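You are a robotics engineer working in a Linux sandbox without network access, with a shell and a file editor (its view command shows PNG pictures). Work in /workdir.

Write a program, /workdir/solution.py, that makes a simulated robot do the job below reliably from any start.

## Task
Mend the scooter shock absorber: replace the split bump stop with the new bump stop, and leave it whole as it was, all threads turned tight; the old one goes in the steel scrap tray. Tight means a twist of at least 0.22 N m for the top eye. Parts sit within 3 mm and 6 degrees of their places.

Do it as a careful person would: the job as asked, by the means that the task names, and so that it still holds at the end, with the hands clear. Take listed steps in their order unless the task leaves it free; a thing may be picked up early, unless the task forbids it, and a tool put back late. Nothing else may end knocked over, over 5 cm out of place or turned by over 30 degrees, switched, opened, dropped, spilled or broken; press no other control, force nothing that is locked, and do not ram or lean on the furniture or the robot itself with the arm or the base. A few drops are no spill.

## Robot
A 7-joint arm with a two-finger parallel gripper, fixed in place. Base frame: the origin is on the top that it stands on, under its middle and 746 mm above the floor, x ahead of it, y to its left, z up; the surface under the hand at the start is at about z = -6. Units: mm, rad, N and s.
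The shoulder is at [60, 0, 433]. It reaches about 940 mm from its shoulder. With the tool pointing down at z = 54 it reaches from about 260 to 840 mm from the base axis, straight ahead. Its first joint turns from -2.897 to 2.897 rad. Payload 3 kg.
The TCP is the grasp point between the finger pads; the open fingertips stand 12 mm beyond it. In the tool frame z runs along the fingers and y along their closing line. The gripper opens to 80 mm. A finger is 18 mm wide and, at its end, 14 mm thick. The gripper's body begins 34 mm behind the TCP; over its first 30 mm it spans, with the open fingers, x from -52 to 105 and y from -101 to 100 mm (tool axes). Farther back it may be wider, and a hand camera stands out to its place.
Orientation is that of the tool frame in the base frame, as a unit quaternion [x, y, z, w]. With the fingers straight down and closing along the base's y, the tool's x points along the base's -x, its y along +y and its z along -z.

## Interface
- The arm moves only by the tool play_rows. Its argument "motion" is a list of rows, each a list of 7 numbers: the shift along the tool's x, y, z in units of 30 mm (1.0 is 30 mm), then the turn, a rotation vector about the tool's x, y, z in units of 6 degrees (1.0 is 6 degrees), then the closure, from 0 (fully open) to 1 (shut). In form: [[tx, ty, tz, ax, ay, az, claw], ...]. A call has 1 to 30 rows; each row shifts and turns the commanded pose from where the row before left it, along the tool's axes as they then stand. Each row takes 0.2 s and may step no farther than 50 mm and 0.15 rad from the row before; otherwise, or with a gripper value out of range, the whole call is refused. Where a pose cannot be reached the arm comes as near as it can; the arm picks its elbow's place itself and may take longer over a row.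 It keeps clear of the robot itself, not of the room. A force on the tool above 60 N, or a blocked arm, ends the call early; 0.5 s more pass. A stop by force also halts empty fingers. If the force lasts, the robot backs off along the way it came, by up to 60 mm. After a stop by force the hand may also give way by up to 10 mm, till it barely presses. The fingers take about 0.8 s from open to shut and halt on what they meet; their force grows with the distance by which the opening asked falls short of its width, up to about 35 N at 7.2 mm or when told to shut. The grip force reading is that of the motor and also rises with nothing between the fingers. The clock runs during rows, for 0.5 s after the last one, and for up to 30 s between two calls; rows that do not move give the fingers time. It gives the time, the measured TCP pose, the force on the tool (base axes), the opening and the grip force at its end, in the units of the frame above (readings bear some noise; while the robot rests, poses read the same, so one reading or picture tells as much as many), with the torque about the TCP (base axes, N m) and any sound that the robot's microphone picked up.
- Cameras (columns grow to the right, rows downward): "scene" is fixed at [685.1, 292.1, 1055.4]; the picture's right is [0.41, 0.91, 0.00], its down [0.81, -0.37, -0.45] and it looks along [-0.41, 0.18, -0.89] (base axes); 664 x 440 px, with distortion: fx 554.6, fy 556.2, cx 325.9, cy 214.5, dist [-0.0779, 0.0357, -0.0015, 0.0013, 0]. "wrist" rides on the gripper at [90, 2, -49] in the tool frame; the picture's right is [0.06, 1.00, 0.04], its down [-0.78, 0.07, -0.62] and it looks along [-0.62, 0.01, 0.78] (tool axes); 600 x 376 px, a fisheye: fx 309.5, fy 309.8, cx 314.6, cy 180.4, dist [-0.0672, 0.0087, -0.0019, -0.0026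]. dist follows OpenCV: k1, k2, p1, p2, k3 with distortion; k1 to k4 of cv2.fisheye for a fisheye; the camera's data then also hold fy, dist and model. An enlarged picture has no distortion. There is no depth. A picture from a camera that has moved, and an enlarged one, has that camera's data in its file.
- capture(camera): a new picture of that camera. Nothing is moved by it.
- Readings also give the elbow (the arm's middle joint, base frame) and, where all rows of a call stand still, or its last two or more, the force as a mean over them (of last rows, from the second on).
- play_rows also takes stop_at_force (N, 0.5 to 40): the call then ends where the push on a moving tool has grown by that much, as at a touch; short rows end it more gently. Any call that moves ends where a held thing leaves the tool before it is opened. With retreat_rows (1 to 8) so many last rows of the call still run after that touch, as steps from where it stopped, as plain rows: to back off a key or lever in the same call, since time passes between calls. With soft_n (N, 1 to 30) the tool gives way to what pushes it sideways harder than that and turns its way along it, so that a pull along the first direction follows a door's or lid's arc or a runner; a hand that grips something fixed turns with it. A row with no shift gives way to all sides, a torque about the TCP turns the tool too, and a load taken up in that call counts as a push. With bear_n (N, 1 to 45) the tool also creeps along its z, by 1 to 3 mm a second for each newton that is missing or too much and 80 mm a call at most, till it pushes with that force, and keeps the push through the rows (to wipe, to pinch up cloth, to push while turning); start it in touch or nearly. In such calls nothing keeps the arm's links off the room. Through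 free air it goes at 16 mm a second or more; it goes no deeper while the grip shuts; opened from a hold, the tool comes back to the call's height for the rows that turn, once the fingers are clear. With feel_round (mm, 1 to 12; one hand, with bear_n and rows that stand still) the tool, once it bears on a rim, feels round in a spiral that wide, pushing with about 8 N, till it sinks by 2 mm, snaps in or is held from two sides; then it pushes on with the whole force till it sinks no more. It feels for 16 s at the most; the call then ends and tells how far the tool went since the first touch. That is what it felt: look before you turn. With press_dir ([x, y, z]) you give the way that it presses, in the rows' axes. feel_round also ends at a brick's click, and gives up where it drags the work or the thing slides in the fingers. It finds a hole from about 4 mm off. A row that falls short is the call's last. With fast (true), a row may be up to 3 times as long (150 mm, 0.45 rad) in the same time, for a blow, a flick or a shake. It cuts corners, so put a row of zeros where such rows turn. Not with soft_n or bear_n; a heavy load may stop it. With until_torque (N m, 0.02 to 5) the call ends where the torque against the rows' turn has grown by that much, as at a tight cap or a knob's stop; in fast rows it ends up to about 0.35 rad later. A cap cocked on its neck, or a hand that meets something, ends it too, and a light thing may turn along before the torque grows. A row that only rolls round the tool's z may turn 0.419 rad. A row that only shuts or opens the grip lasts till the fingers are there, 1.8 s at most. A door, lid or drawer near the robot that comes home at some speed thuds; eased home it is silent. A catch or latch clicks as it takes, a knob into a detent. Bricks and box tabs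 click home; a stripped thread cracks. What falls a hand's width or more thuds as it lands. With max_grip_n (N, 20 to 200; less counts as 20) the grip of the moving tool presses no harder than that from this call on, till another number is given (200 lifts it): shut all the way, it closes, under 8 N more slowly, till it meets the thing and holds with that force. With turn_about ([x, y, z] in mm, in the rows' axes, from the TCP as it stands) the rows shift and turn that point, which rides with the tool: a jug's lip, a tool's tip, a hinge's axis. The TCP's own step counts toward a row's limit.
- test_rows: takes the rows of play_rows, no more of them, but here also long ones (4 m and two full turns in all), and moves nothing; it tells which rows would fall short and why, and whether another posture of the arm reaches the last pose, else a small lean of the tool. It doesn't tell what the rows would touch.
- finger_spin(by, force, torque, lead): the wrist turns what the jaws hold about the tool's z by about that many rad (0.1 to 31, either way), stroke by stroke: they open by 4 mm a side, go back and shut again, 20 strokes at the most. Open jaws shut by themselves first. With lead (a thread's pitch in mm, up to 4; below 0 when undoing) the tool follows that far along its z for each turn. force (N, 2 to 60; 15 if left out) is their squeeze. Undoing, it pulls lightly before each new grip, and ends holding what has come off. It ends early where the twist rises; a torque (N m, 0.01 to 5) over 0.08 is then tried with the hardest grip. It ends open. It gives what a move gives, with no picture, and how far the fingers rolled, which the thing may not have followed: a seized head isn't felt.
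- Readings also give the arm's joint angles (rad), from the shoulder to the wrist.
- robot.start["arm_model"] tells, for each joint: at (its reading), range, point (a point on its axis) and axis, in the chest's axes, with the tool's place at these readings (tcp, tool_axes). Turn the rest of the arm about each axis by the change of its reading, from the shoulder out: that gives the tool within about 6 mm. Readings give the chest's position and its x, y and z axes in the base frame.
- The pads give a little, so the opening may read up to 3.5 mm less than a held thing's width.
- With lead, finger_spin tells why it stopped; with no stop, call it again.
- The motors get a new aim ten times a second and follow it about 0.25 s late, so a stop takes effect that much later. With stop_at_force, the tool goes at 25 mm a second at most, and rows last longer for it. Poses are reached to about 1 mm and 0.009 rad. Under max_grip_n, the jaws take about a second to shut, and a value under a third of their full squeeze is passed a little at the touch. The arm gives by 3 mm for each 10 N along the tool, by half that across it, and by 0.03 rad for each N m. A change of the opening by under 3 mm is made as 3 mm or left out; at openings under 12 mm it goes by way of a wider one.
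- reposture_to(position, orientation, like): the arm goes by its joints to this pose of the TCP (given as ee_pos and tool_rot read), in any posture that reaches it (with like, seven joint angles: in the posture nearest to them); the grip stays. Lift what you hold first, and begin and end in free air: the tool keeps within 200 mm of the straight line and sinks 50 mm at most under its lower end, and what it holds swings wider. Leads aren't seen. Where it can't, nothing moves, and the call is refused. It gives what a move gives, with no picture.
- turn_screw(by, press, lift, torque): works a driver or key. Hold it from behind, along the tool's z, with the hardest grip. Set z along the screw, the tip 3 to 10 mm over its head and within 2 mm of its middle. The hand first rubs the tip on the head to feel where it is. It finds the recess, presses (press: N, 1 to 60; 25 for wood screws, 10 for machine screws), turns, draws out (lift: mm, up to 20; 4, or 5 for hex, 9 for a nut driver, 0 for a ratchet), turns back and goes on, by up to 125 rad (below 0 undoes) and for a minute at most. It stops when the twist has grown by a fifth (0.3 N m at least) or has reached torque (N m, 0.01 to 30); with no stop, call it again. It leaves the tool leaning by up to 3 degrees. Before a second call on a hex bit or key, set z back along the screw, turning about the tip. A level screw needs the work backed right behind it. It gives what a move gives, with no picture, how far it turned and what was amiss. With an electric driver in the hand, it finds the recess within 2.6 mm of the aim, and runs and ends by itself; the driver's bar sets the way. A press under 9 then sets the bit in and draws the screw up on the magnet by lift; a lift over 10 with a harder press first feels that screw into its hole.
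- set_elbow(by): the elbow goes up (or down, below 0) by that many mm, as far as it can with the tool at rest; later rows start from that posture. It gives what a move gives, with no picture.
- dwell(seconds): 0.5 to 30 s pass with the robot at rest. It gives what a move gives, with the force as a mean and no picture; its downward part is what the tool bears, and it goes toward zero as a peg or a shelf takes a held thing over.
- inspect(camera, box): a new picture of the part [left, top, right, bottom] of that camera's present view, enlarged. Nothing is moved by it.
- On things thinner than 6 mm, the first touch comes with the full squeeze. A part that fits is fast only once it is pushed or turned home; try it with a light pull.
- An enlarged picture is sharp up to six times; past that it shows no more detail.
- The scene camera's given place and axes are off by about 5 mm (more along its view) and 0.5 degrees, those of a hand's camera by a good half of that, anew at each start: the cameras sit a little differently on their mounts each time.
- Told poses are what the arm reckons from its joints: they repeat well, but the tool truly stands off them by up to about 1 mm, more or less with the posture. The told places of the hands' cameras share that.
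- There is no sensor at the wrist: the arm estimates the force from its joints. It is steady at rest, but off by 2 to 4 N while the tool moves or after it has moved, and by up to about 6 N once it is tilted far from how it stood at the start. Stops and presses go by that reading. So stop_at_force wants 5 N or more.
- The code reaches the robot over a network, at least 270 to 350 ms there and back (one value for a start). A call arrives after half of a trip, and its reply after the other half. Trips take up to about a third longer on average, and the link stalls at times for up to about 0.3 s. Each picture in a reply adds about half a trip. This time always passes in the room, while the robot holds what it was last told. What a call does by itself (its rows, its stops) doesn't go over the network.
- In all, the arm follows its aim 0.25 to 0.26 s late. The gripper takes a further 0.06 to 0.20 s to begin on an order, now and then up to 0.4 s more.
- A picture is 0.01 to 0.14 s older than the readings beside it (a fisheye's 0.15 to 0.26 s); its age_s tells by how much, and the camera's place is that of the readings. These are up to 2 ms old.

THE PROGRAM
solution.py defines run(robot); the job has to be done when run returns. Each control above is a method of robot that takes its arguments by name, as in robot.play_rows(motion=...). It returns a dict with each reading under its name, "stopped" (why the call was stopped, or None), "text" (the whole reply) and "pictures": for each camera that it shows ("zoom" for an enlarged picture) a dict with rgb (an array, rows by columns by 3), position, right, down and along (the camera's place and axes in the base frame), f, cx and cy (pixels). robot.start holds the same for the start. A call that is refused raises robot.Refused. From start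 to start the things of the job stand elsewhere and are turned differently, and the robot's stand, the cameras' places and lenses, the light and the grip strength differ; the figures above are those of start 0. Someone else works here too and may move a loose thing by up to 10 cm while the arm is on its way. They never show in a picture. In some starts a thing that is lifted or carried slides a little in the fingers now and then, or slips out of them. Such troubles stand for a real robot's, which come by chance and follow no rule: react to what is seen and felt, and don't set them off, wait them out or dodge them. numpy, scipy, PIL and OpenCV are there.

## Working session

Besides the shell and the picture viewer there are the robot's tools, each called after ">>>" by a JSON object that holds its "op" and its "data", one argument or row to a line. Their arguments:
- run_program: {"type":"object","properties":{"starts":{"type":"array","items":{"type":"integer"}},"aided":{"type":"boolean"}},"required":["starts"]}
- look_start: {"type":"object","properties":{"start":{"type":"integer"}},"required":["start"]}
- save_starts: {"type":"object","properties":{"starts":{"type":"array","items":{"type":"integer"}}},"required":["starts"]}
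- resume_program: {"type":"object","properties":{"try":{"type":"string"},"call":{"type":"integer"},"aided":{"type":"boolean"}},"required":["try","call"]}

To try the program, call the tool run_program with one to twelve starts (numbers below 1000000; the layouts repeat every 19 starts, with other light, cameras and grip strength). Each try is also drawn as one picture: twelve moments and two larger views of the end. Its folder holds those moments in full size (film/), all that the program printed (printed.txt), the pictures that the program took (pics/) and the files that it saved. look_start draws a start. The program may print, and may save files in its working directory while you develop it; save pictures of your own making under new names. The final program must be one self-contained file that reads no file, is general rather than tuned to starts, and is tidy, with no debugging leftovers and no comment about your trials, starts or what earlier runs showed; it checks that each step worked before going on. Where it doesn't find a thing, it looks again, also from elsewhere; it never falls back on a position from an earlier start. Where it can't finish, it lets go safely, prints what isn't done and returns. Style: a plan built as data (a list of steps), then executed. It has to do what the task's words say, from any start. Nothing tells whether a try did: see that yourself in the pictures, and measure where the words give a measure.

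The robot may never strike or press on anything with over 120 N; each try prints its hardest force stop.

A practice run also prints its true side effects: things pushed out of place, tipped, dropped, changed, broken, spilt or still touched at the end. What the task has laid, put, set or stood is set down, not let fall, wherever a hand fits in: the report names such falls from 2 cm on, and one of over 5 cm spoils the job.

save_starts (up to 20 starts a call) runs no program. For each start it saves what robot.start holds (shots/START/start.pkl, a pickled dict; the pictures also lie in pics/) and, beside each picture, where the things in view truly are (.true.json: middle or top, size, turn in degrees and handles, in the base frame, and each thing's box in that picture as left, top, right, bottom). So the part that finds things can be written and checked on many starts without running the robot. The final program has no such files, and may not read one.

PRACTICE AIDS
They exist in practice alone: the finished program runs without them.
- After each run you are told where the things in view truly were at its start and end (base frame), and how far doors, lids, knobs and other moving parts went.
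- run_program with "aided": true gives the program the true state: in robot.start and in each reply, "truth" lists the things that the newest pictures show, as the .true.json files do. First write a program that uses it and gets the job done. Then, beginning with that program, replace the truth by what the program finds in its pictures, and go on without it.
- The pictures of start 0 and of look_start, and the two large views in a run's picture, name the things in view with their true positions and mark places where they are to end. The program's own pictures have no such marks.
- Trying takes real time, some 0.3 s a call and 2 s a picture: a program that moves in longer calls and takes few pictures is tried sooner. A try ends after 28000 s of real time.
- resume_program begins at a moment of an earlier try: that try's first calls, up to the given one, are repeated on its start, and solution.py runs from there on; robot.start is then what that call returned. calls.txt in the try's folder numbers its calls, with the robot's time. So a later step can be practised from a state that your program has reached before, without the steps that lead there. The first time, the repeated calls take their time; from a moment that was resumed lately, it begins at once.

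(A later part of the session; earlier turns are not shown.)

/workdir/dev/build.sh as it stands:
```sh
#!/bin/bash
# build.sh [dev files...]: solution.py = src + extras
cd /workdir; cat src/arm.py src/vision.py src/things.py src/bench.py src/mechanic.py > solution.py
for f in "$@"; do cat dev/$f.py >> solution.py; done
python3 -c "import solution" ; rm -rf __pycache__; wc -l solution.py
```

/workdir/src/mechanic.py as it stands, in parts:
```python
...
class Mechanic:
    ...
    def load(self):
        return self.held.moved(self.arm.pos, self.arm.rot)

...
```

```bash
cd /workdir && cat > dev/t30.py <<'E'
"""contact sheet per run: ring on new stop, sleeve on, finished top, end scene"""
import sys,glob,json,cv2,numpy as np
rows=[]
for d in sorted(glob.glob(f'/workdir/runs/{sys.argv[1]}_*')):
    Z=[(f,json.load(open(f[:-3]+'json'))) for f in sorted(glob.glob(d+'/pics/*_zoom.png'),key=lambda f:int(f.split('/')[-1].split('_')[0]))]
    last=np.array(Z[-1][1]['position'])
    near=[(f,j) for f,j in Z if np.linalg.norm((np.array(j['position'])-last)[:2])<6]
    def share(f):
        h=cv2.cvtColor(cv2.imread(f),cv2.COLOR_BGR2HSV); n=len(h); h=h[n//5:n,n//3:2*n//3]
        return ((h[...,0]>15)&(h[...,0]<35)&(h[...,1]>140)&(h[...,2]>60)).mean(),(((h[...,0]<8)|(h[...,0]>170))&(h[...,1]>130)).mean()
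    S=[share(f) for f,_ in near]
    low=[i for i,(f,j) in enumerate(near) if j['position'][2]<last[2]-12 and S[i][0]>0.015 and S[i][1]<0.03]
    i=low[-1]
    k=[m for m in range(i+1,len(near)) if abs(near[m][1]['position'][2]-near[i][1]['position'][2])<2.5][0]
    ims=[cv2.resize(cv2.imread(f),(170,170),interpolation=cv2.INTER_AREA) for f in (near[i][0],near[k][0],Z[-1][0])]
    e=cv2.imread(sorted(glob.glob(d+'/film/*'))[-1]); ims.append(cv2.resize(e,(256,170),interpolation=cv2.INTER_AREA))
    r=np.hstack(ims); cv2.putText(r,d.split('start')[1],(3,18),0,0.6,(0,255,0),2); rows.append(r)
if len(rows)%2: rows.append(rows[0]*0)
cv2.imwrite('/workdir/dev/a.png',np.vstack([np.hstack(rows[i:i+2]) for i in range(0,len(rows),2)]))
E
python3 dev/t30.py 022
```

```text
Traceback (most recent call last):
  File "/workdir/dev/t30.py", line 14, in <module>
    k=[m for m in range(i+1,len(near)) if abs(near[m][1]['position'][2]-near[i][1]['position'][2])<2.5][0]
      ~~~~~~~~~~~~~~~~~~~~~~~~~~~~~~~~~~~~~~~~~~~~~~~~~~~~~~~~~~~~~~~~~~~~~~~~~~~~~~~~~~~~~~~~~~~~~~~~~^^^
IndexError: list index out of range
```

View /workdir/dev/a.png

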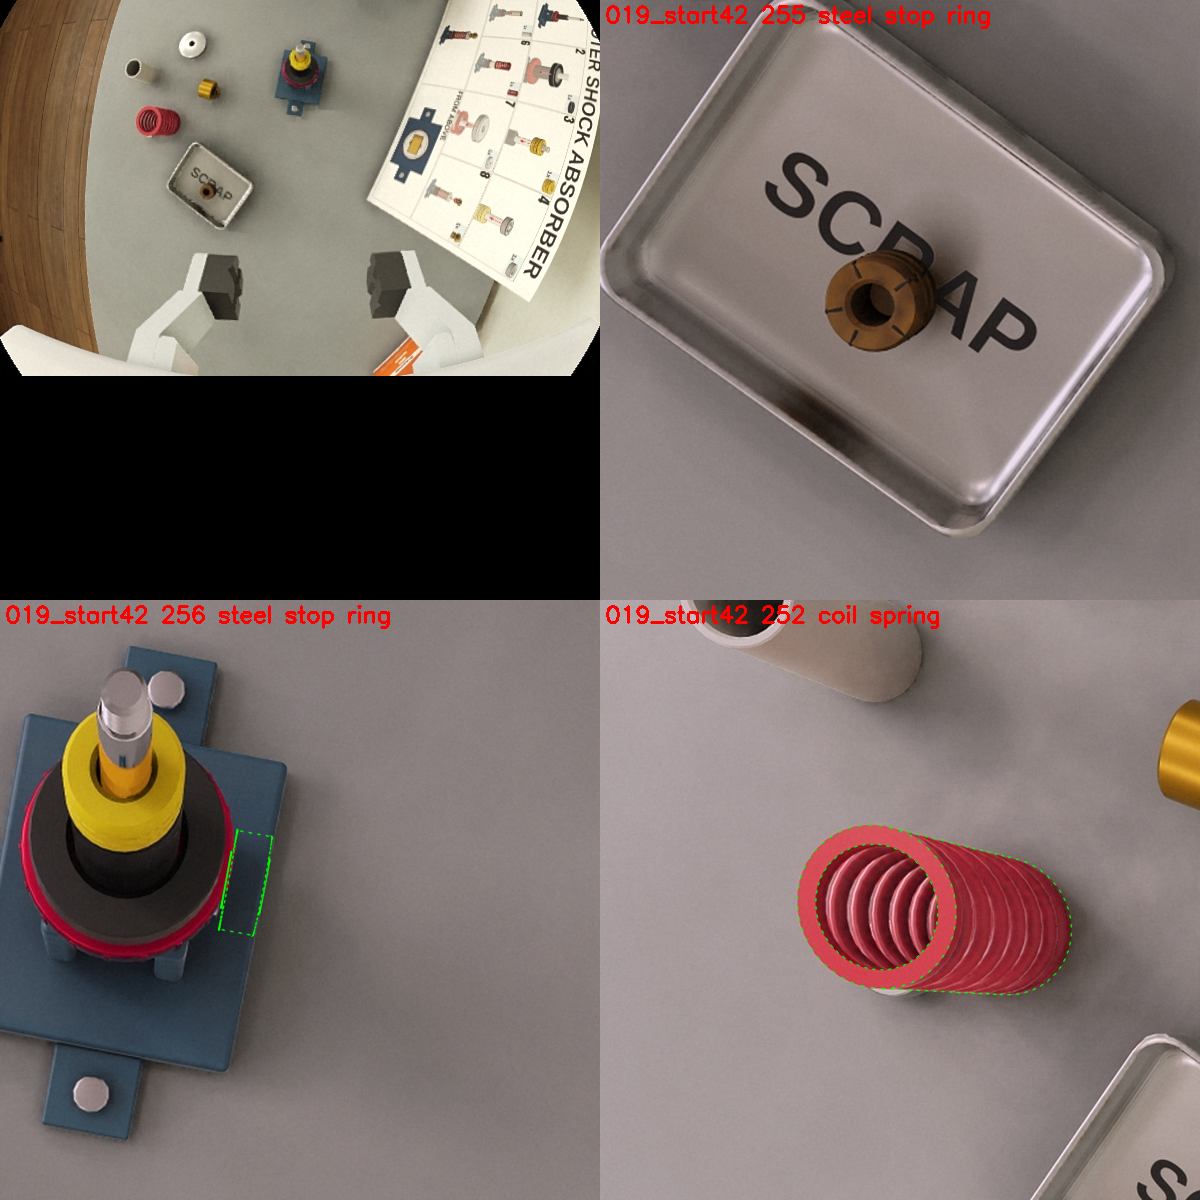

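```bash
cd /workdir && python3 - <<'E'
import glob,json,numpy as np
d='runs/022_start65'
Z=[(f,json.load(open(f[:-3]+'json'))) for f in sorted(glob.glob(d+'/pics/*_zoom.png'))]
last=np.array(Z[-1][1]['position'])
for f,j in Z:
    p=np.array(j['position'])-last
    if np.linalg.norm(p[:2])<8: print(f[-12:],p.round(0),j['f'],j['cx'],j['cy'],j['along'])
E
```

```text
044_zoom.png [-1.  1. -1.] 797.9 247.4 93.4 [0.2844, 0.4229, -0.8603]
134_zoom.png [  0.   2. -19.] 904.5 236.5 130.1 [0.2843, 0.4241, -0.8599]
157_zoom.png [  0.   1. -19.] 791.2 238.4 287.8 [0.2798, 0.425, -0.8609]
180_zoom.png [  1.   2. -18.] 926.7 227.8 300.5 [0.2824, 0.4235, -0.8608]
203_zoom.png [  2.   1. -19.] 1487.2 197.1 175.8 [0.2769, 0.4221, -0.8632]
225_zoom.png [  2.   2. -19.] 1539.2 186.9 260.7 [0.2782, 0.4257, -0.8611]
261_zoom.png [  1.   0. -19.] 933.3 252.1 -118.9 [0.2829, 0.4267, -0.859]
271_zoom.png [  1.   2. -19.] 1537.4 187.0 249.9 [0.2829, 0.4267, -0.8591]
292_zoom.png [ -0.   0. -24.] 961.8 252.8 -138.7 [0.2788, 0.4246, -0.8615]
301_zoom.png [  0.   1. -18.] 1499.0 204.2 167.4 [0.2769, 0.4204, -0.864]
318_zoom.png [ 0.  1. 24.] 596.2 257.7 110.2 [0.2788, 0.4198, -0.8638]
329_zoom.png [  0.   1. -17.] 939.9 232.1 297.0 [0.2765, 0.4208, -0.8639]
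345_zoom.png [ 1.  1. 27.] 499.1 262.8 172.4 [0.2773, 0.4215, -0.8634]
355_zoom.png [  1.   1. -19.] 790.3 236.6 281.3 [0.2775, 0.4239, -0.8622]
371_zoom.png [  0.   1. -27.] 697.6 264.3 46.1 [0.2783, 0.4277, -0.8601]
381_zoom.png [  1.   1. -20.] 902.0 236.7 125.2 [0.2761, 0.4242, -0.8625]
396_zoom.png [  1.   1. -11.] 662.3 265.5 69.0 [0.2765, 0.4245, -0.8623]
406_zoom.png [1. 2. 0.] 807.2 245.5 103.0 [0.2756, 0.4248, -0.8623]
521_zoom.png [ 1.  0. -0.] 809.2 243.6 94.5 [0.2755, 0.424, -0.8628]
581_zoom.png [0. 0. 0.] 807.7 243.5 92.9 [0.2793, 0.4254, -0.8609]
```

```bash
cd /workdir && cat > dev/t30.py <<'E'
"""contact sheet per run: ring on new stop, sleeve on, finished top, end scene"""
import sys,glob,json,cv2,numpy as np
rows=[]
for d in sorted(glob.glob(f'/workdir/runs/{sys.argv[1]}_*')):
    Z=[(f,json.load(open(f[:-3]+'json'))) for f in sorted(glob.glob(d+'/pics/*_zoom.png'),key=lambda f:int(f.split('/')[-1].split('_')[0]))]
    last=np.array(Z[-1][1]['position']); f0=Z[-1][1]['f']
    near=[(f,j) for f,j in Z if np.linalg.norm((np.array(j['position'])-last)[:2])<10]
    i=[m for m,(f,j) in enumerate(near) if j['f']>1.5*f0][-1]
    k=([m for m in range(i+1,len(near)) if 1.07*f0<near[m][1]['f']<1.4*f0 and near[m][1]['cy']>Z[-1][1]['cy']+110] or [i])[-1]
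    ims=[cv2.resize(cv2.imread(f),(170,170),interpolation=cv2.INTER_AREA) for f in (near[i][0],near[k][0],Z[-1][0])]
    e=cv2.imread(sorted(glob.glob(d+'/film/*'))[-1]); ims.append(cv2.resize(e,(256,170),interpolation=cv2.INTER_AREA))
    r=np.hstack(ims); cv2.putText(r,d.split('start')[1],(3,18),0,0.6,(0,255,0),2); rows.append(r)
if len(rows)%2: rows.append(rows[0]*0)
cv2.imwrite(f'/workdir/dev/end_{sys.argv[1]}.png',np.vstack([np.hstack(rows[i:i+2]) for i in range(0,len(rows),2)]))
E
python3 dev/t30.py 022 && ls -la dev/end_022.png
```

```text
-rw-r--r-- 1 agent agent 2166402 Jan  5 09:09 dev/end_022.png
```

View /workdir/dev/end_022.png

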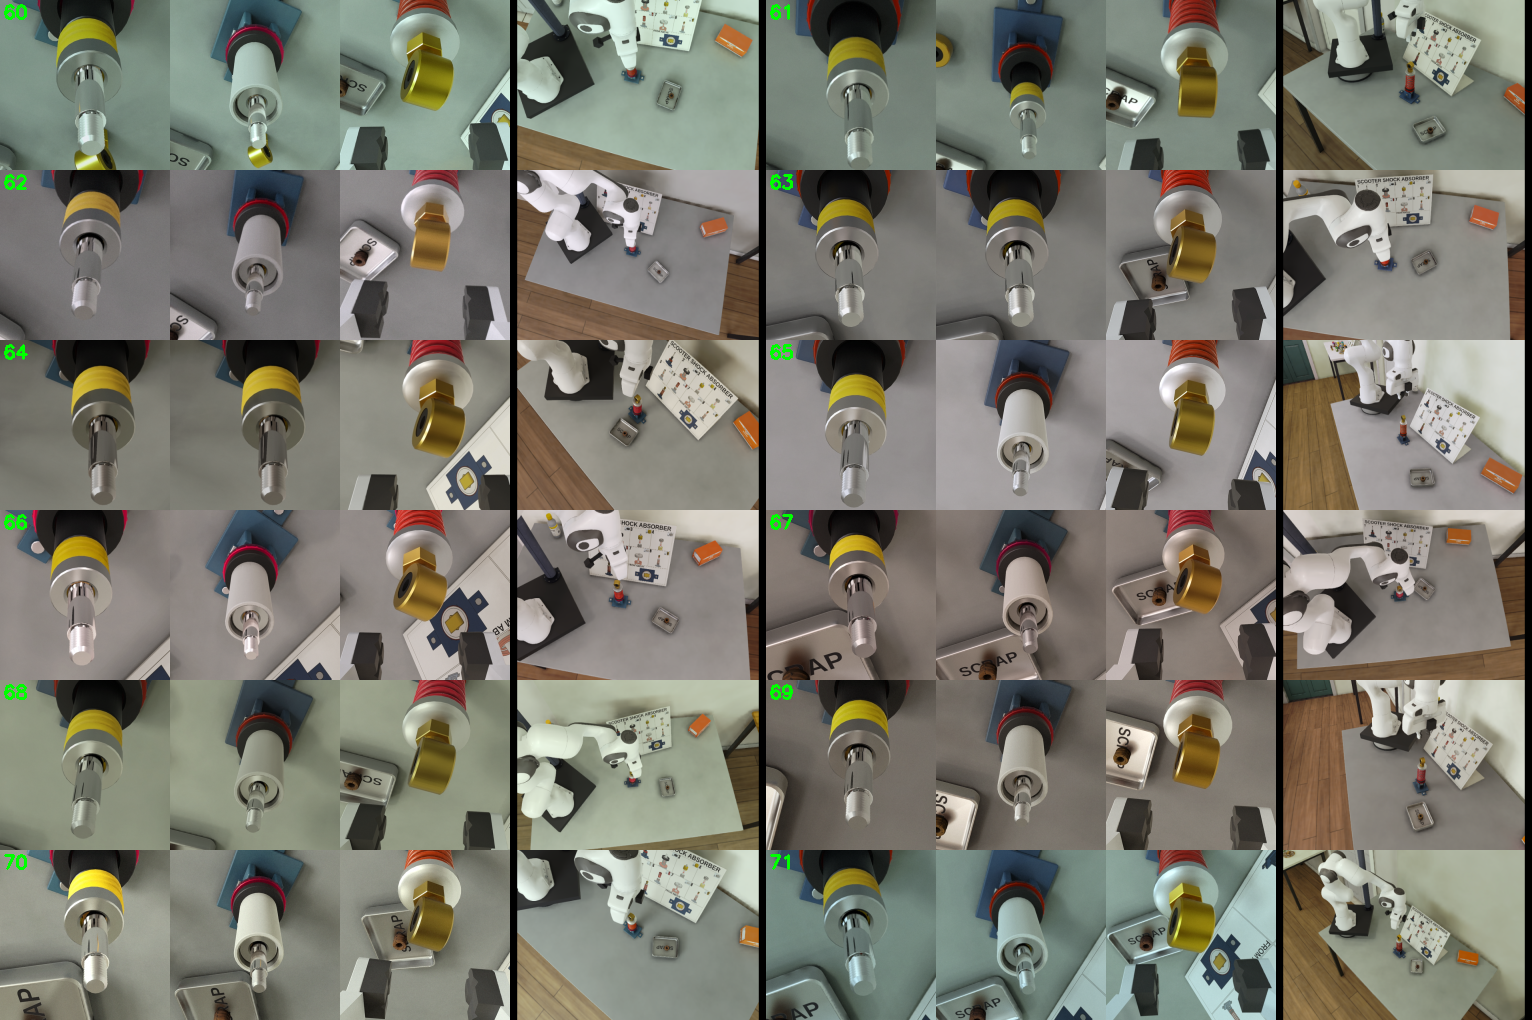

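```bash
cd /workdir && python3 - <<'E'
import glob,json,numpy as np,cv2
d='runs/022_start63'
Z=[(f,json.load(open(f[:-3]+'json'))) for f in sorted(glob.glob(d+'/pics/*_zoom.png'))]
last=np.array(Z[-1][1]['position'])
near=[(f,j) for f,j in Z if np.linalg.norm((np.array(j['position'])-last)[:2])<12][-12:]
ims=[]
for f,j in near:
    im=cv2.resize(cv2.imread(f),(170,170),interpolation=cv2.INTER_AREA); cv2.putText(im,f"{f[-12:-9]} {j['f']:.0f} {j['cy']:.0f}",(3,16),0,0.5,(0,255,0),1); ims.append(im)
cv2.imwrite('dev/s63.png',np.vstack([np.hstack(ims[:6]),np.hstack(ims[6:])]))
E
```

```text
(no output)
```

View /workdir/dev/s63.png

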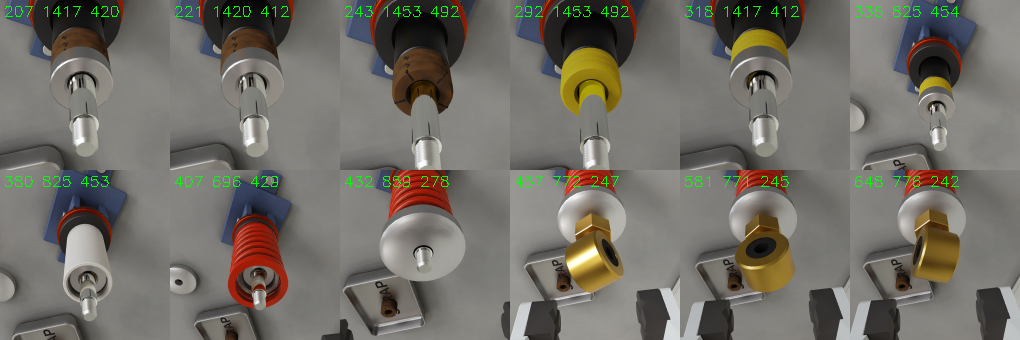

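>>> {"op": "run_program", "data": {
  "starts": [1072,2073,3074,4075,5076,6077,7078,8079,9080,10081,11082,12083],
  "aided": false
}}

```text
start 1072: the program ran to its end; ended at 1021 s after 546 calls; force stops 1, the hardest at 60 N; side effects: none; picture: runs/023_start1072/film.png
truly, at the start (base frame, mm): spring seat middle [262.0, 387.0, 58.0], turned 50.0 degrees; new bump stop middle [426.0, 481.0, 6.0], turned -125.0 degrees; dust sleeve middle [262.0, 387.0, 94.0], turned 50.0 degrees; coil spring middle [262.0, 387.0, 98.0], turned 50.0 degrees; top plate middle [262.0, 387.0, 138.0], turned 50.0 degrees; top eye middle [262.0, 387.0, 165.0], turned 50.0 degrees; scrap top [493.0, 593.0, 1.0], turned -64.0 degrees
truly, at the end (base frame, mm): spring seat middle [262.0, 387.0, 58.0], turned 50.0 degrees; coil spring middle [263.0, 389.0, 98.0], turned 49.0 degrees; top plate middle [262.0, 387.0, 138.0], turned 42.0 degrees; top eye middle [262.0, 387.0, 165.0], turned 51.0 degrees; split bump stop middle [495.0, 601.0, 10.0], turned 46.0 degrees; scrap top [493.0, 593.0, 1.0], turned -64.0 degrees; leaflet middle [146.0, 604.0, 127.0], turned 59.0 degrees; steel scrap tray middle [493.0, 593.0, 10.0], turned -64.0 degrees
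unscrew the top eye: the part slipped out of the fingers
take off the top plate: the part slipped out of the fingers
The shock absorber is mended.

start 2073: the program ran to its end; ended at 1129 s after 568 calls; force stops 0; side effects: none; picture: runs/023_start2073/film.png
truly, at the start (base frame, mm): spring seat middle [175.0, 371.0, 56.0], turned 41.0 degrees; new bump stop middle [276.0, 514.0, 1.0], turned 111.0 degrees; dust sleeve middle [175.0, 371.0, 94.0], turned 41.0 degrees; coil spring middle [175.0, 371.0, 97.0], turned 41.0 degrees; top plate middle [175.0, 371.0, 140.0], turned 41.0 degrees; top eye middle [175.0, 371.0, 169.0], turned -79.0 degrees; scrap top [319.0, 384.0, -3.0], turned 63.0 degrees
truly, at the end (base frame, mm): spring seat middle [175.0, 371.0, 56.0], turned 41.0 degrees; dust sleeve middle [175.0, 371.0, 94.0], turned 41.0 degrees; coil spring middle [175.0, 371.0, 97.0], turned 48.0 degrees; top plate middle [175.0, 371.0, 140.0], turned 60.0 degrees; top eye middle [175.0, 371.0, 168.0], turned 42.0 degrees; split bump stop middle [323.0, 393.0, 5.0], turned 31.0 degrees; scrap top [319.0, 384.0, -3.0], turned 63.0 degrees; leaflet middle [28.0, 490.0, 122.0], turned 42.0 degrees; steel scrap tray middle [319.0, 384.0, 5.0], turned 63.0 degrees
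The shock absorber is mended.

start 3074: the program ran to its end; ended at 908 s after 478 calls; force stops 0; side effects: none; picture: runs/023_start3074/film.png
truly, at the start (base frame, mm): spring seat middle [156.0, 461.0, 65.0], turned 46.0 degrees; new bump stop middle [161.0, 577.0, 6.0], turned -152.0 degrees; coil spring middle [156.0, 461.0, 110.0], turned 46.0 degrees; top plate middle [156.0, 461.0, 156.0], turned 46.0 degrees; top eye middle [156.0, 461.0, 186.0], turned 46.0 degrees; scrap top [384.0, 424.0, 0.0], turned -178.0 degrees; steel scrap tray middle [384.0, 424.0, 8.0], turned -178.0 degrees
truly, at the end (base frame, mm): spring seat middle [156.0, 461.0, 65.0], turned 46.0 degrees; coil spring middle [157.0, 460.0, 110.0], turned -132.0 degrees; top plate middle [156.0, 461.0, 156.0], turned 42.0 degrees; top eye middle [156.0, 461.0, 186.0], turned 47.0 degrees; split bump stop middle [389.0, 437.0, 10.0], turned 14.0 degrees; scrap top [385.0, 425.0, 0.0], turned -178.0 degrees; leaflet middle [10.0, 685.0, 125.0], turned 67.0 degrees; steel scrap tray middle [385.0, 425.0, 8.0], turned -178.0 degrees
fit the coil spring: the part slipped out of the fingers
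The shock absorber is mended.

start 4075: the program ran to its end; ended at 1173 s after 610 calls; force stops 0; side effects: none; picture: runs/023_start4075/film.png
truly, at the start (base frame, mm): spring seat middle [105.0, 429.0, 61.0], turned 50.0 degrees; new bump stop middle [100.0, 572.0, 4.0], turned -43.0 degrees; coil spring middle [105.0, 429.0, 104.0], turned 50.0 degrees; top plate middle [105.0, 429.0, 148.0], turned 50.0 degrees; top eye middle [105.0, 429.0, 177.0], turned 50.0 degrees; scrap top [328.0, 579.0, -1.0], turned -154.0 degrees
truly, at the end (base frame, mm): spring seat middle [105.0, 429.0, 61.0], turned 50.0 degrees; coil spring middle [105.0, 429.0, 104.0], turned 53.0 degrees; top plate middle [105.0, 429.0, 148.0], turned 8.0 degrees; top eye middle [105.0, 429.0, 177.0], turned 51.0 degrees; split bump stop middle [333.0, 588.0, 8.0], turned 16.0 degrees; scrap top [328.0, 580.0, -1.0], turned -154.0 degrees; leaflet middle [-61.0, 594.0, 139.0], turned 49.0 degrees; steel scrap tray middle [328.0, 580.0, 7.0], turned -154.0 degrees
fit the top plate: the part slipped out of the fingers
The shock absorber is mended.

start 5076: the program ran to its end; ended at 1460 s after 753 calls; force stops 0; side effects: none; picture: runs/023_start5076/film.png
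truly, at the start (base frame, mm): spring seat middle [175.0, 408.0, 56.0], turned 48.0 degrees; new bump stop middle [317.0, 335.0, -1.0], turned 29.0 degrees; coil spring middle [175.0, 408.0, 100.0], turned 48.0 degrees; top plate middle [175.0, 408.0, 144.0], turned 48.0 degrees; top eye middle [175.0, 408.0, 173.0], turned 48.0 degrees; scrap top [358.0, 527.0, -6.0], turned -50.0 degrees; leaflet middle [-2.0, 637.0, 125.0], turned 53.0 degrees
truly, at the end (base frame, mm): spring seat middle [175.0, 408.0, 56.0], turned 48.0 degrees; coil spring middle [175.0, 409.0, 100.0], turned 45.0 degrees; top plate middle [175.0, 408.0, 144.0], turned 44.0 degrees; top eye middle [175.0, 408.0, 173.0], turned 48.0 degrees; split bump stop middle [356.0, 539.0, 3.0], turned 33.0 degrees; scrap top [359.0, 528.0, -6.0], turned -50.0 degrees; leaflet middle [-2.0, 637.0, 125.0], turned 53.0 degrees; steel scrap tray middle [359.0, 528.0, 2.0], turned -50.0 degrees
The shock absorber is mended.

start 6077: the program ran to its end; ended at 1148 s after 586 calls; force stops 0; side effects: none; picture: runs/023_start6077/film.png
truly, at the start (base frame, mm): spring seat middle [394.0, 87.0, 62.0], turned -2.0 degrees; new bump stop middle [454.0, 8.0, 4.0], turned -28.0 degrees; coil spring middle [394.0, 87.0, 106.0], turned -2.0 degrees; top plate middle [394.0, 87.0, 151.0], turned -2.0 degrees; top eye middle [394.0, 87.0, 183.0], turned 25.0 degrees; scrap top [545.0, -40.0, -2.0], turned -133.0 degrees; leaflet middle [325.0, 386.0, 135.0], turned -6.0 degrees
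truly, at the end (base frame, mm): spring seat middle [394.0, 87.0, 62.0], turned -2.0 degrees; coil spring middle [394.0, 86.0, 106.0], turned -10.0 degrees; top plate middle [394.0, 87.0, 151.0], turned 1.0 degrees; top eye middle [394.0, 87.0, 181.0], turned -2.0 degrees; split bump stop middle [560.0, -42.0, 7.0], turned -35.0 degrees; scrap top [545.0, -40.0, -2.0], turned -133.0 degrees; steel scrap tray middle [545.0, -40.0, 6.0], turned -133.0 degrees; leaflet middle [325.0, 386.0, 135.0], turned -6.0 degrees
The shock absorber is mended.

start 7078: the program ran to its end; ended at 74 s after 66 calls; force stops 0; side effects: none; picture: runs/023_start7078/film.png
truly, at the start (base frame, mm): spring seat middle [146.0, 421.0, 57.0], turned 51.0 degrees; new bump stop middle [99.0, 514.0, 3.0], turned -153.0 degrees; dust sleeve middle [146.0, 421.0, 95.0], turned 51.0 degrees; coil spring middle [146.0, 421.0, 99.0], turned 51.0 degrees; top plate middle [146.0, 421.0, 141.0], turned 51.0 degrees; top eye middle [146.0, 421.0, 169.0], turned 51.0 degrees; scrap top [228.0, 568.0, -2.0], turned -173.0 degrees
truly, at the end (base frame, mm): spring seat middle [146.0, 421.0, 57.0], turned 51.0 degrees; new bump stop middle [99.0, 514.0, 3.0], turned -153.0 degrees; dust sleeve middle [146.0, 421.0, 95.0], turned 51.0 degrees; coil spring middle [146.0, 421.0, 99.0], turned 51.0 degrees; top plate middle [146.0, 421.0, 141.0], turned 51.0 degrees; top eye middle [146.0, 421.0, 169.0], turned 51.0 degrees; scrap top [228.0, 568.0, -2.0], turned -173.0 degrees; leaflet middle [-89.0, 622.0, 130.0], turned 39.0 degrees; fork oil bottle cap middle [-455.0, 176.0, 164.0], turned 46.0 degrees
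survey the absorber and the table: the absorber could not be measured
survey the absorber and the table: the shock absorber was not found
survey the absorber and the table: the shock absorber was not found
survey the absorber and the table: the shock absorber was not found
survey the absorber and the table: the shock absorber was not found
survey the absorber and the table: the shock absorber was not found
Not done: survey the absorber and the table; find the scrap tray and the new bump stop; unscrew the top eye; take off the top plate; take off the coil spring; take off the dust sleeve; take off the stop ring; put the split bump stop in the scrap tray; fit the new bump stop; fit the stop ring; fit the dust sleeve; fit the coil spring; fit the top plate; screw the top eye on tight; take the hand clear

start 8079: the program ran to its end; ended at 1090 s after 552 calls; force stops 0; side effects: none; picture: runs/023_start8079/film.png
truly, at the start (base frame, mm): spring seat middle [283.0, 281.0, 59.0], turned 40.0 degrees; new bump stop middle [335.0, 391.0, 1.0], turned -155.0 degrees; dust sleeve middle [283.0, 281.0, 99.0], turned 40.0 degrees; coil spring middle [283.0, 281.0, 103.0], turned 40.0 degrees; top plate middle [283.0, 281.0, 148.0], turned 40.0 degrees; top eye middle [283.0, 281.0, 177.0], turned 40.0 degrees; scrap top [508.0, 321.0, -4.0], turned 104.0 degrees
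truly, at the end (base frame, mm): spring seat middle [283.0, 281.0, 59.0], turned 40.0 degrees; dust sleeve middle [283.0, 281.0, 99.0], turned 41.0 degrees; coil spring middle [282.0, 281.0, 103.0], turned 45.0 degrees; top plate middle [283.0, 280.0, 148.0], turned 37.0 degrees; top eye middle [283.0, 281.0, 177.0], turned 41.0 degrees; split bump stop middle [515.0, 325.0, 5.0], turned 17.0 degrees; scrap top [508.0, 321.0, -4.0], turned 104.0 degrees; leaflet middle [89.0, 494.0, 128.0], turned 26.0 degrees; steel scrap tray middle [508.0, 321.0, 4.0], turned 104.0 degrees
The shock absorber is mended.

start 9080: the program ran to its end; ended at 1047 s after 543 calls; force stops 0; side effects: none; picture: runs/023_start9080/film.png
truly, at the start (base frame, mm): spring seat middle [361.0, 333.0, 66.0], turned 40.0 degrees; new bump stop middle [543.0, 405.0, 7.0], turned 171.0 degrees; coil spring middle [361.0, 333.0, 110.0], turned 40.0 degrees; top plate middle [361.0, 333.0, 156.0], turned 40.0 degrees; top eye middle [361.0, 333.0, 186.0], turned -108.0 degrees; scrap top [604.0, 475.0, 2.0], turned 151.0 degrees; leaflet middle [230.0, 492.0, 125.0], turned 59.0 degrees
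truly, at the end (base frame, mm): spring seat middle [361.0, 333.0, 65.0], turned 40.0 degrees; coil spring middle [361.0, 331.0, 110.0], turned 45.0 degrees; top plate middle [361.0, 333.0, 155.0], turned 38.0 degrees; top eye middle [361.0, 333.0, 185.0], turned 41.0 degrees; split bump stop middle [616.0, 479.0, 11.0], turned 23.0 degrees; scrap top [605.0, 475.0, 2.0], turned 151.0 degrees; leaflet middle [230.0, 492.0, 125.0], turned 59.0 degrees; steel scrap tray middle [605.0, 475.0, 10.0], turned 151.0 degrees
The shock absorber is mended.

start 10081: the program ran to its end; ended at 1089 s after 568 calls; force stops 0; side effects: none; picture: runs/023_start10081/film.png
truly, at the start (base frame, mm): spring seat middle [308.0, 398.0, 54.0], turned 42.0 degrees; new bump stop middle [455.0, 569.0, 1.0], turned -102.0 degrees; coil spring middle [308.0, 398.0, 95.0], turned 42.0 degrees; top plate middle [308.0, 398.0, 136.0], turned 42.0 degrees; top eye middle [308.0, 398.0, 163.0], turned 42.0 degrees; scrap top [522.0, 509.0, -4.0], turned -45.0 degrees
truly, at the end (base frame, mm): spring seat middle [308.0, 399.0, 54.0], turned 42.0 degrees; coil spring middle [308.0, 398.0, 95.0], turned 47.0 degrees; top plate middle [309.0, 399.0, 136.0], turned 45.0 degrees; top eye middle [308.0, 398.0, 163.0], turned 43.0 degrees; split bump stop middle [520.0, 518.0, 5.0], turned 43.0 degrees; scrap top [522.0, 509.0, -4.0], turned -45.0 degrees; leaflet middle [178.0, 672.0, 128.0], turned 52.0 degrees; steel scrap tray middle [522.0, 509.0, 5.0], turned -45.0 degrees
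The shock absorber is mended.

start 11082: the program ran to its end; ended at 1550 s after 780 calls; force stops 0; side effects: none; picture: runs/023_start11082/film.png
truly, at the start (base frame, mm): spring seat middle [303.0, 276.0, 55.0], turned 39.0 degrees; new bump stop middle [434.0, 443.0, -1.0], turned -39.0 degrees; coil spring middle [303.0, 276.0, 97.0], turned 39.0 degrees; top plate middle [303.0, 276.0, 140.0], turned 39.0 degrees; top eye middle [303.0, 276.0, 169.0], turned 39.0 degrees; scrap top [532.0, 336.0, -6.0], turned 9.0 degrees
truly, at the end (base frame, mm): spring seat middle [303.0, 277.0, 55.0], turned 39.0 degrees; new bump stop middle [387.0, 376.0, 2.0], turned -77.0 degrees; coil spring middle [304.0, 276.0, 97.0], turned 44.0 degrees; top plate middle [303.0, 276.0, 140.0], turned 39.0 degrees; top eye middle [303.0, 276.0, 169.0], turned 40.0 degrees; split bump stop middle [536.0, 344.0, 3.0], turned 28.0 degrees; scrap top [532.0, 337.0, -6.0], turned 9.0 degrees; leaflet middle [56.0, 401.0, 131.0], turned 39.0 degrees; steel scrap tray middle [532.0, 337.0, 2.0], turned 9.0 degrees
take off the stop ring: the part slipped out of the fingers
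fit the stop ring: the steel stop ring does not go onto the rod
fit the stop ring: the hand met something on its way down
The shock absorber is mended.

start 12083: the program ran to its end; ended at 1010 s after 532 calls; force stops 0; side effects: none; picture: runs/023_start12083/film.png
truly, at the start (base frame, mm): spring seat middle [292.0, 449.0, 65.0], turned 41.0 degrees; new bump stop middle [521.0, 495.0, 6.0], turned -148.0 degrees; coil spring middle [292.0, 449.0, 110.0], turned 41.0 degrees; top plate middle [292.0, 449.0, 157.0], turned 41.0 degrees; top eye middle [292.0, 449.0, 187.0], turned 41.0 degrees; scrap top [391.0, 613.0, 0.0], turned -64.0 degrees; leaflet middle [95.0, 648.0, 123.0], turned 34.0 degrees
truly, at the end (base frame, mm): spring seat middle [293.0, 449.0, 65.0], turned 41.0 degrees; coil spring middle [293.0, 448.0, 110.0], turned 36.0 degrees; top plate middle [292.0, 448.0, 156.0], turned 39.0 degrees; top eye middle [292.0, 449.0, 187.0], turned 42.0 degrees; split bump stop middle [393.0, 623.0, 10.0], turned 39.0 degrees; scrap top [391.0, 613.0, 0.0], turned -64.0 degrees; leaflet middle [95.0, 648.0, 123.0], turned 34.0 degrees; steel scrap tray middle [391.0, 613.0, 8.0], turned -64.0 degrees
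The shock absorber is mended.
```

View /workdir/runs/023_start11082/film.png

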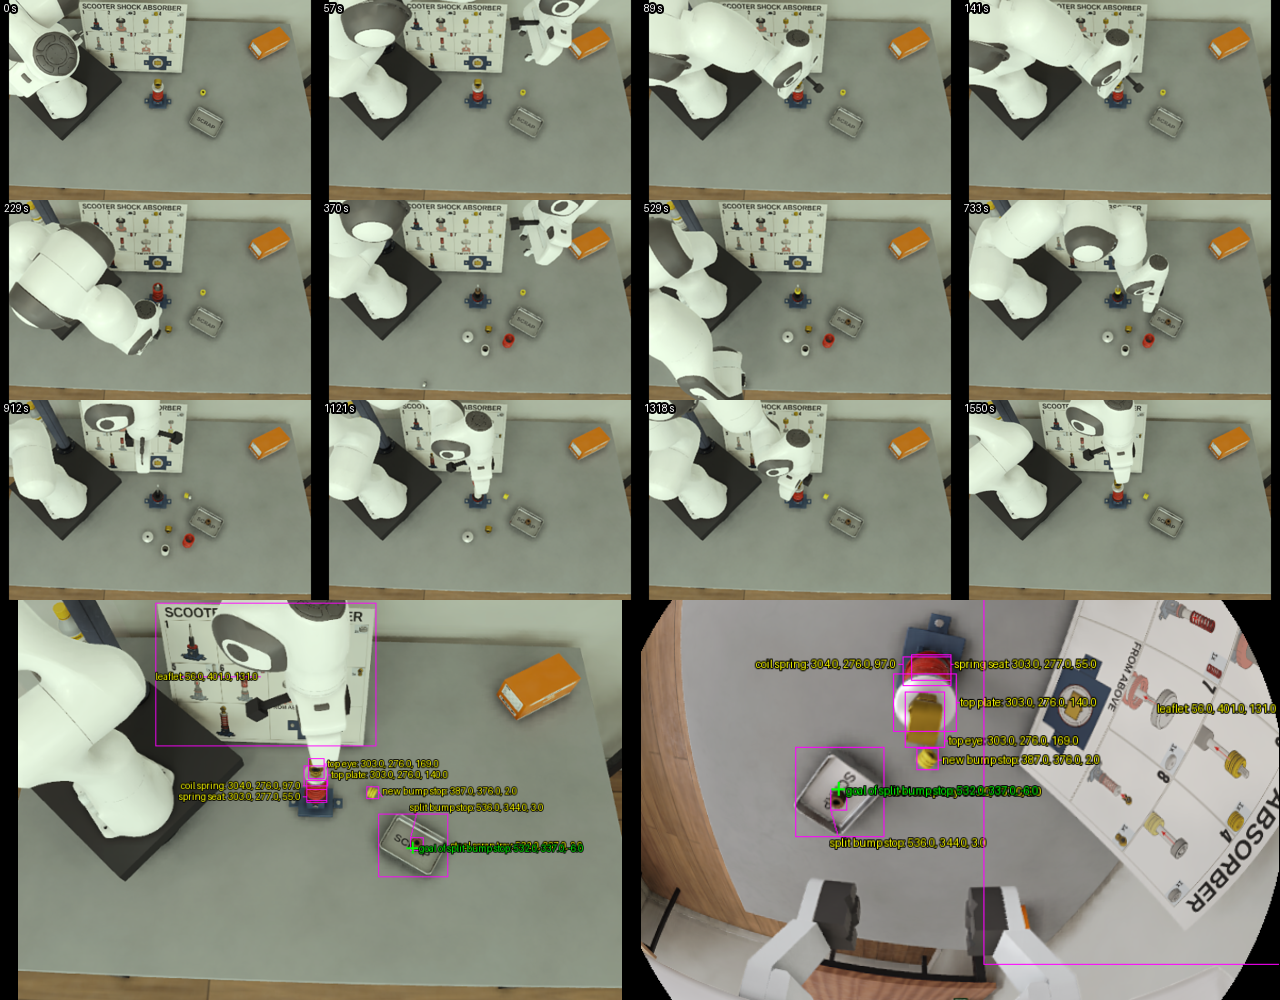

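```bash
cd /workdir
cat > dev/zs.py <<'E'
"""zs.py RUN first last [kind] : sheet of the program's pictures"""
import sys,glob,json,numpy as np,cv2
d='/workdir/runs/'+sys.argv[1]; a,b=int(sys.argv[2]),int(sys.argv[3]); kind=sys.argv[4] if len(sys.argv)>4 else 'zoom'
S=int(sys.argv[5]) if len(sys.argv)>5 else 150; n=1500//S
fs=[f for f in glob.glob(d+f'/pics/*_{kind}.png') if a<=int(f.split('/')[-1].split('_')[0])<=b]; fs.sort(key=lambda f:int(f.split('/')[-1].split('_')[0]))
ims=[]
for f in fs:
    im=cv2.imread(f); im=cv2.resize(im,(S,S if kind in('zoom','*') else S*im.shape[0]//im.shape[1]),interpolation=cv2.INTER_AREA); cv2.putText(im,f.split('/')[-1].split('_')[0],(3,14),0,0.5,(0,255,0),1); ims.append(im)
while len(ims)%n: ims.append(ims[0]*0)
cv2.imwrite('/workdir/dev/a.png',np.vstack([np.hstack(ims[i:i+n]) for i in range(0,len(ims),n)])); print(len(fs))
E
python3 dev/zs.py 023_start11082 195 520
```

```text
94
```

View /workdir/dev/a.png

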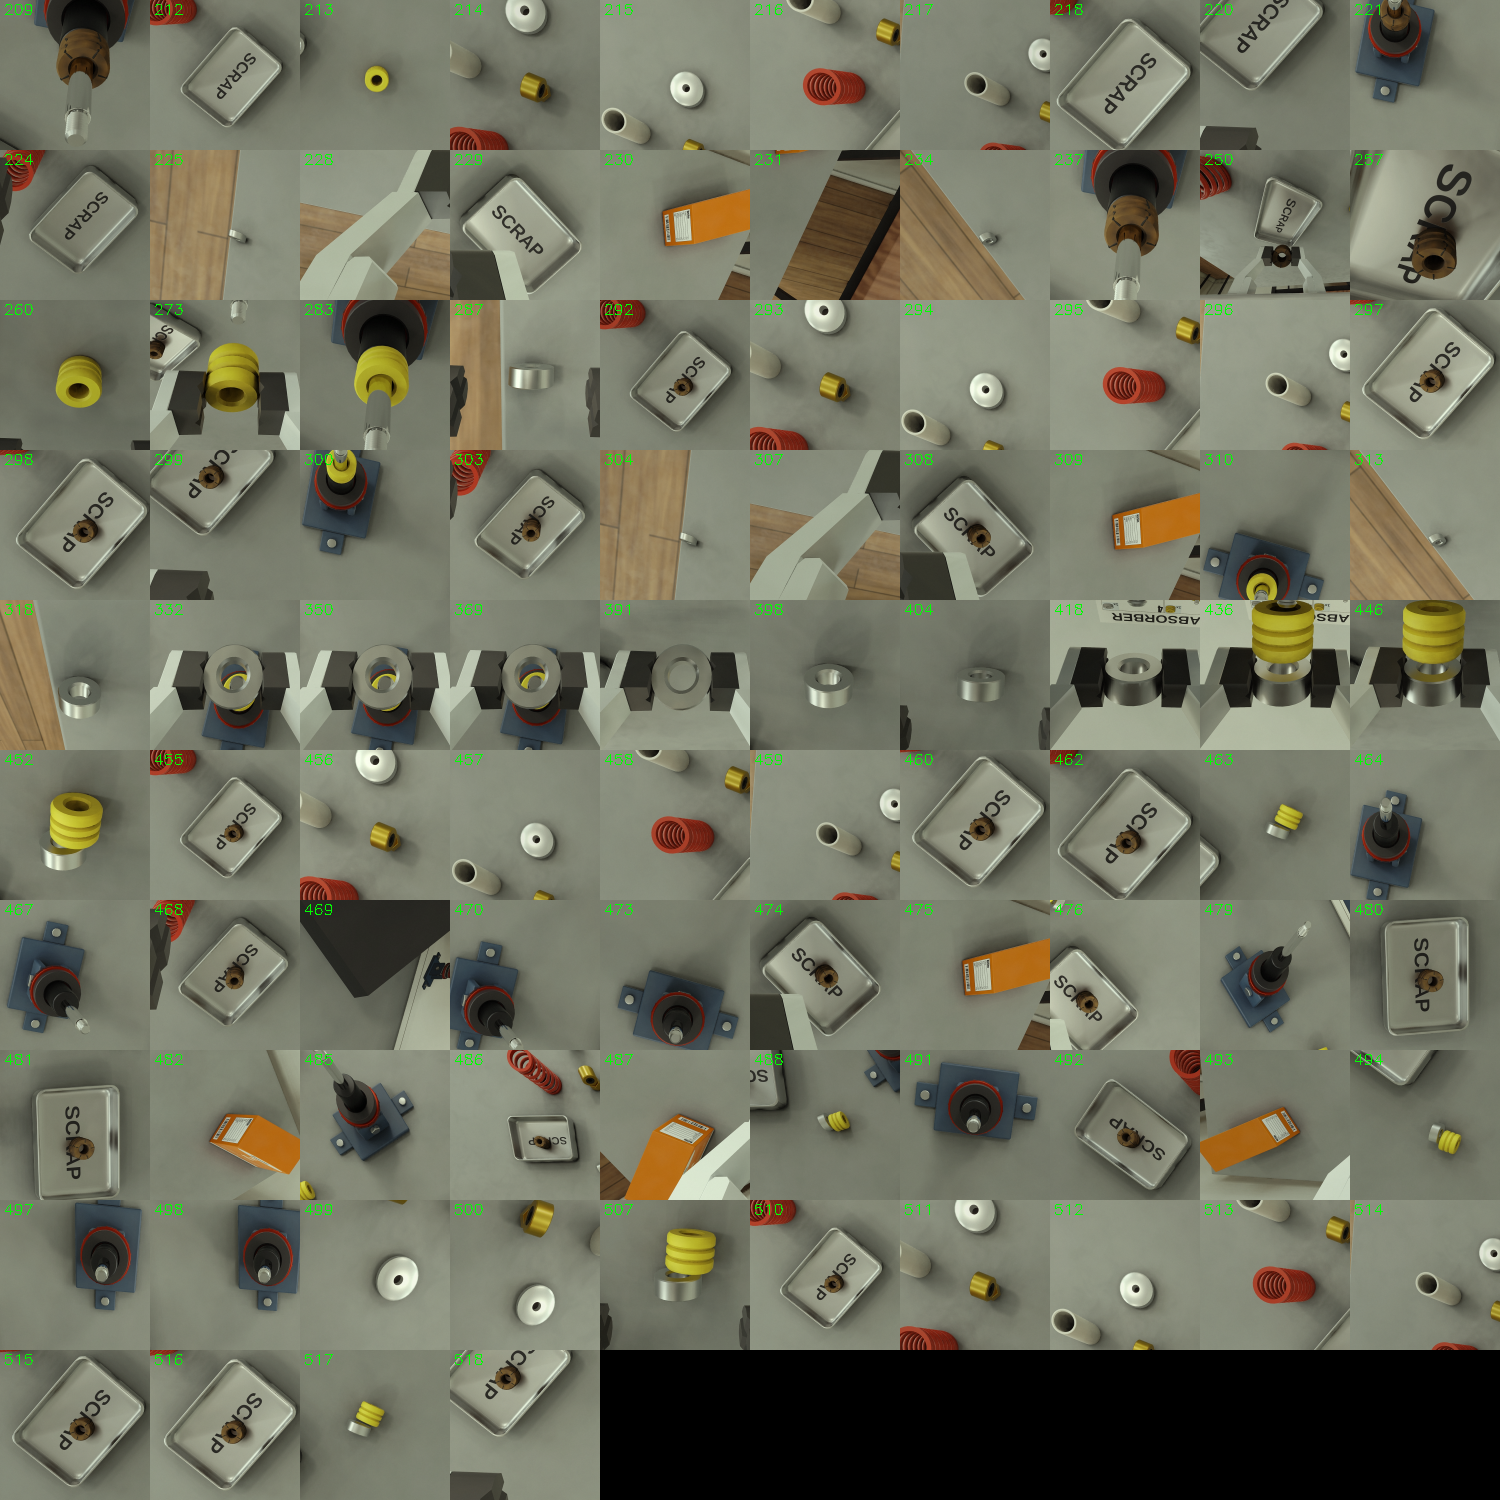

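```bash
cd /workdir && dev/build.sh logger hooks && python3 dev/zs.py 023_start7078 0 45 '*' 250 && cp dev/a.png dev/b.png
```

```text
1503 solution.py
17
```

>>> {"op": "run_program", "data": {
  "starts": [11082,7078],
  "aided": true
}}

```text
start 11082: the program ran to its end; ended at 1013 s after 506 calls; force stops 0; side effects: none; picture: runs/024_start11082/film.png
truly, at the start (base frame, mm): spring seat middle [303.0, 276.0, 55.0], turned 39.0 degrees; new bump stop middle [434.0, 443.0, -1.0], turned -39.0 degrees; coil spring middle [303.0, 276.0, 97.0], turned 39.0 degrees; top plate middle [303.0, 276.0, 140.0], turned 39.0 degrees; top eye middle [303.0, 276.0, 169.0], turned 39.0 degrees; scrap top [532.0, 336.0, -6.0], turned 9.0 degrees
truly, at the end (base frame, mm): spring seat middle [304.0, 277.0, 55.0], turned 39.0 degrees; coil spring middle [304.0, 277.0, 97.0], turned 45.0 degrees; top plate middle [303.0, 277.0, 140.0], turned 35.0 degrees; top eye middle [303.0, 276.0, 169.0], turned 42.0 degrees; split bump stop middle [541.0, 347.0, 3.0], turned 31.0 degrees; scrap top [532.0, 337.0, -6.0], turned 9.0 degrees; leaflet middle [56.0, 401.0, 131.0], turned 39.0 degrees; steel scrap tray middle [532.0, 337.0, 2.0], turned 9.0 degrees
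The shock absorber is mended.

start 7078: the program ran to its end; ended at 73 s after 66 calls; force stops 0; side effects: none; picture: runs/024_start7078/film.png
truly, at the start (base frame, mm): spring seat middle [146.0, 421.0, 57.0], turned 51.0 degrees; new bump stop middle [99.0, 514.0, 3.0], turned -153.0 degrees; dust sleeve middle [146.0, 421.0, 95.0], turned 51.0 degrees; coil spring middle [146.0, 421.0, 99.0], turned 51.0 degrees; top plate middle [146.0, 421.0, 141.0], turned 51.0 degrees; top eye middle [146.0, 421.0, 169.0], turned 51.0 degrees; scrap top [228.0, 568.0, -2.0], turned -173.0 degrees
truly, at the end (base frame, mm): spring seat middle [146.0, 421.0, 57.0], turned 51.0 degrees; new bump stop middle [99.0, 514.0, 3.0], turned -153.0 degrees; dust sleeve middle [146.0, 421.0, 95.0], turned 51.0 degrees; coil spring middle [146.0, 421.0, 99.0], turned 51.0 degrees; top plate middle [146.0, 421.0, 141.0], turned 51.0 degrees; top eye middle [146.0, 421.0, 169.0], turned 51.0 degrees; scrap top [228.0, 568.0, -2.0], turned -173.0 degrees; leaflet middle [-89.0, 622.0, 130.0], turned 39.0 degrees; fork oil bottle cap middle [-455.0, 176.0, 164.0], turned 46.0 degrees
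survey the absorber and the table: the absorber could not be measured
survey the absorber and the table: the shock absorber was not found
survey the absorber and the table: the shock absorber was not found
survey the absorber and the table: the shock absorber was not found
survey the absorber and the table: the shock absorber was not found
survey the absorber and the table: the shock absorber was not found
Not done: survey the absorber and the table; find the scrap tray and the new bump stop; unscrew the top eye; take off the top plate; take off the coil spring; take off the dust sleeve; take off the stop ring; put the split bump stop in the scrap tray; fit the new bump stop; fit the stop ring; fit the dust sleeve; fit the coil spring; fit the top plate; screw the top eye on tight; take the hand clear
```

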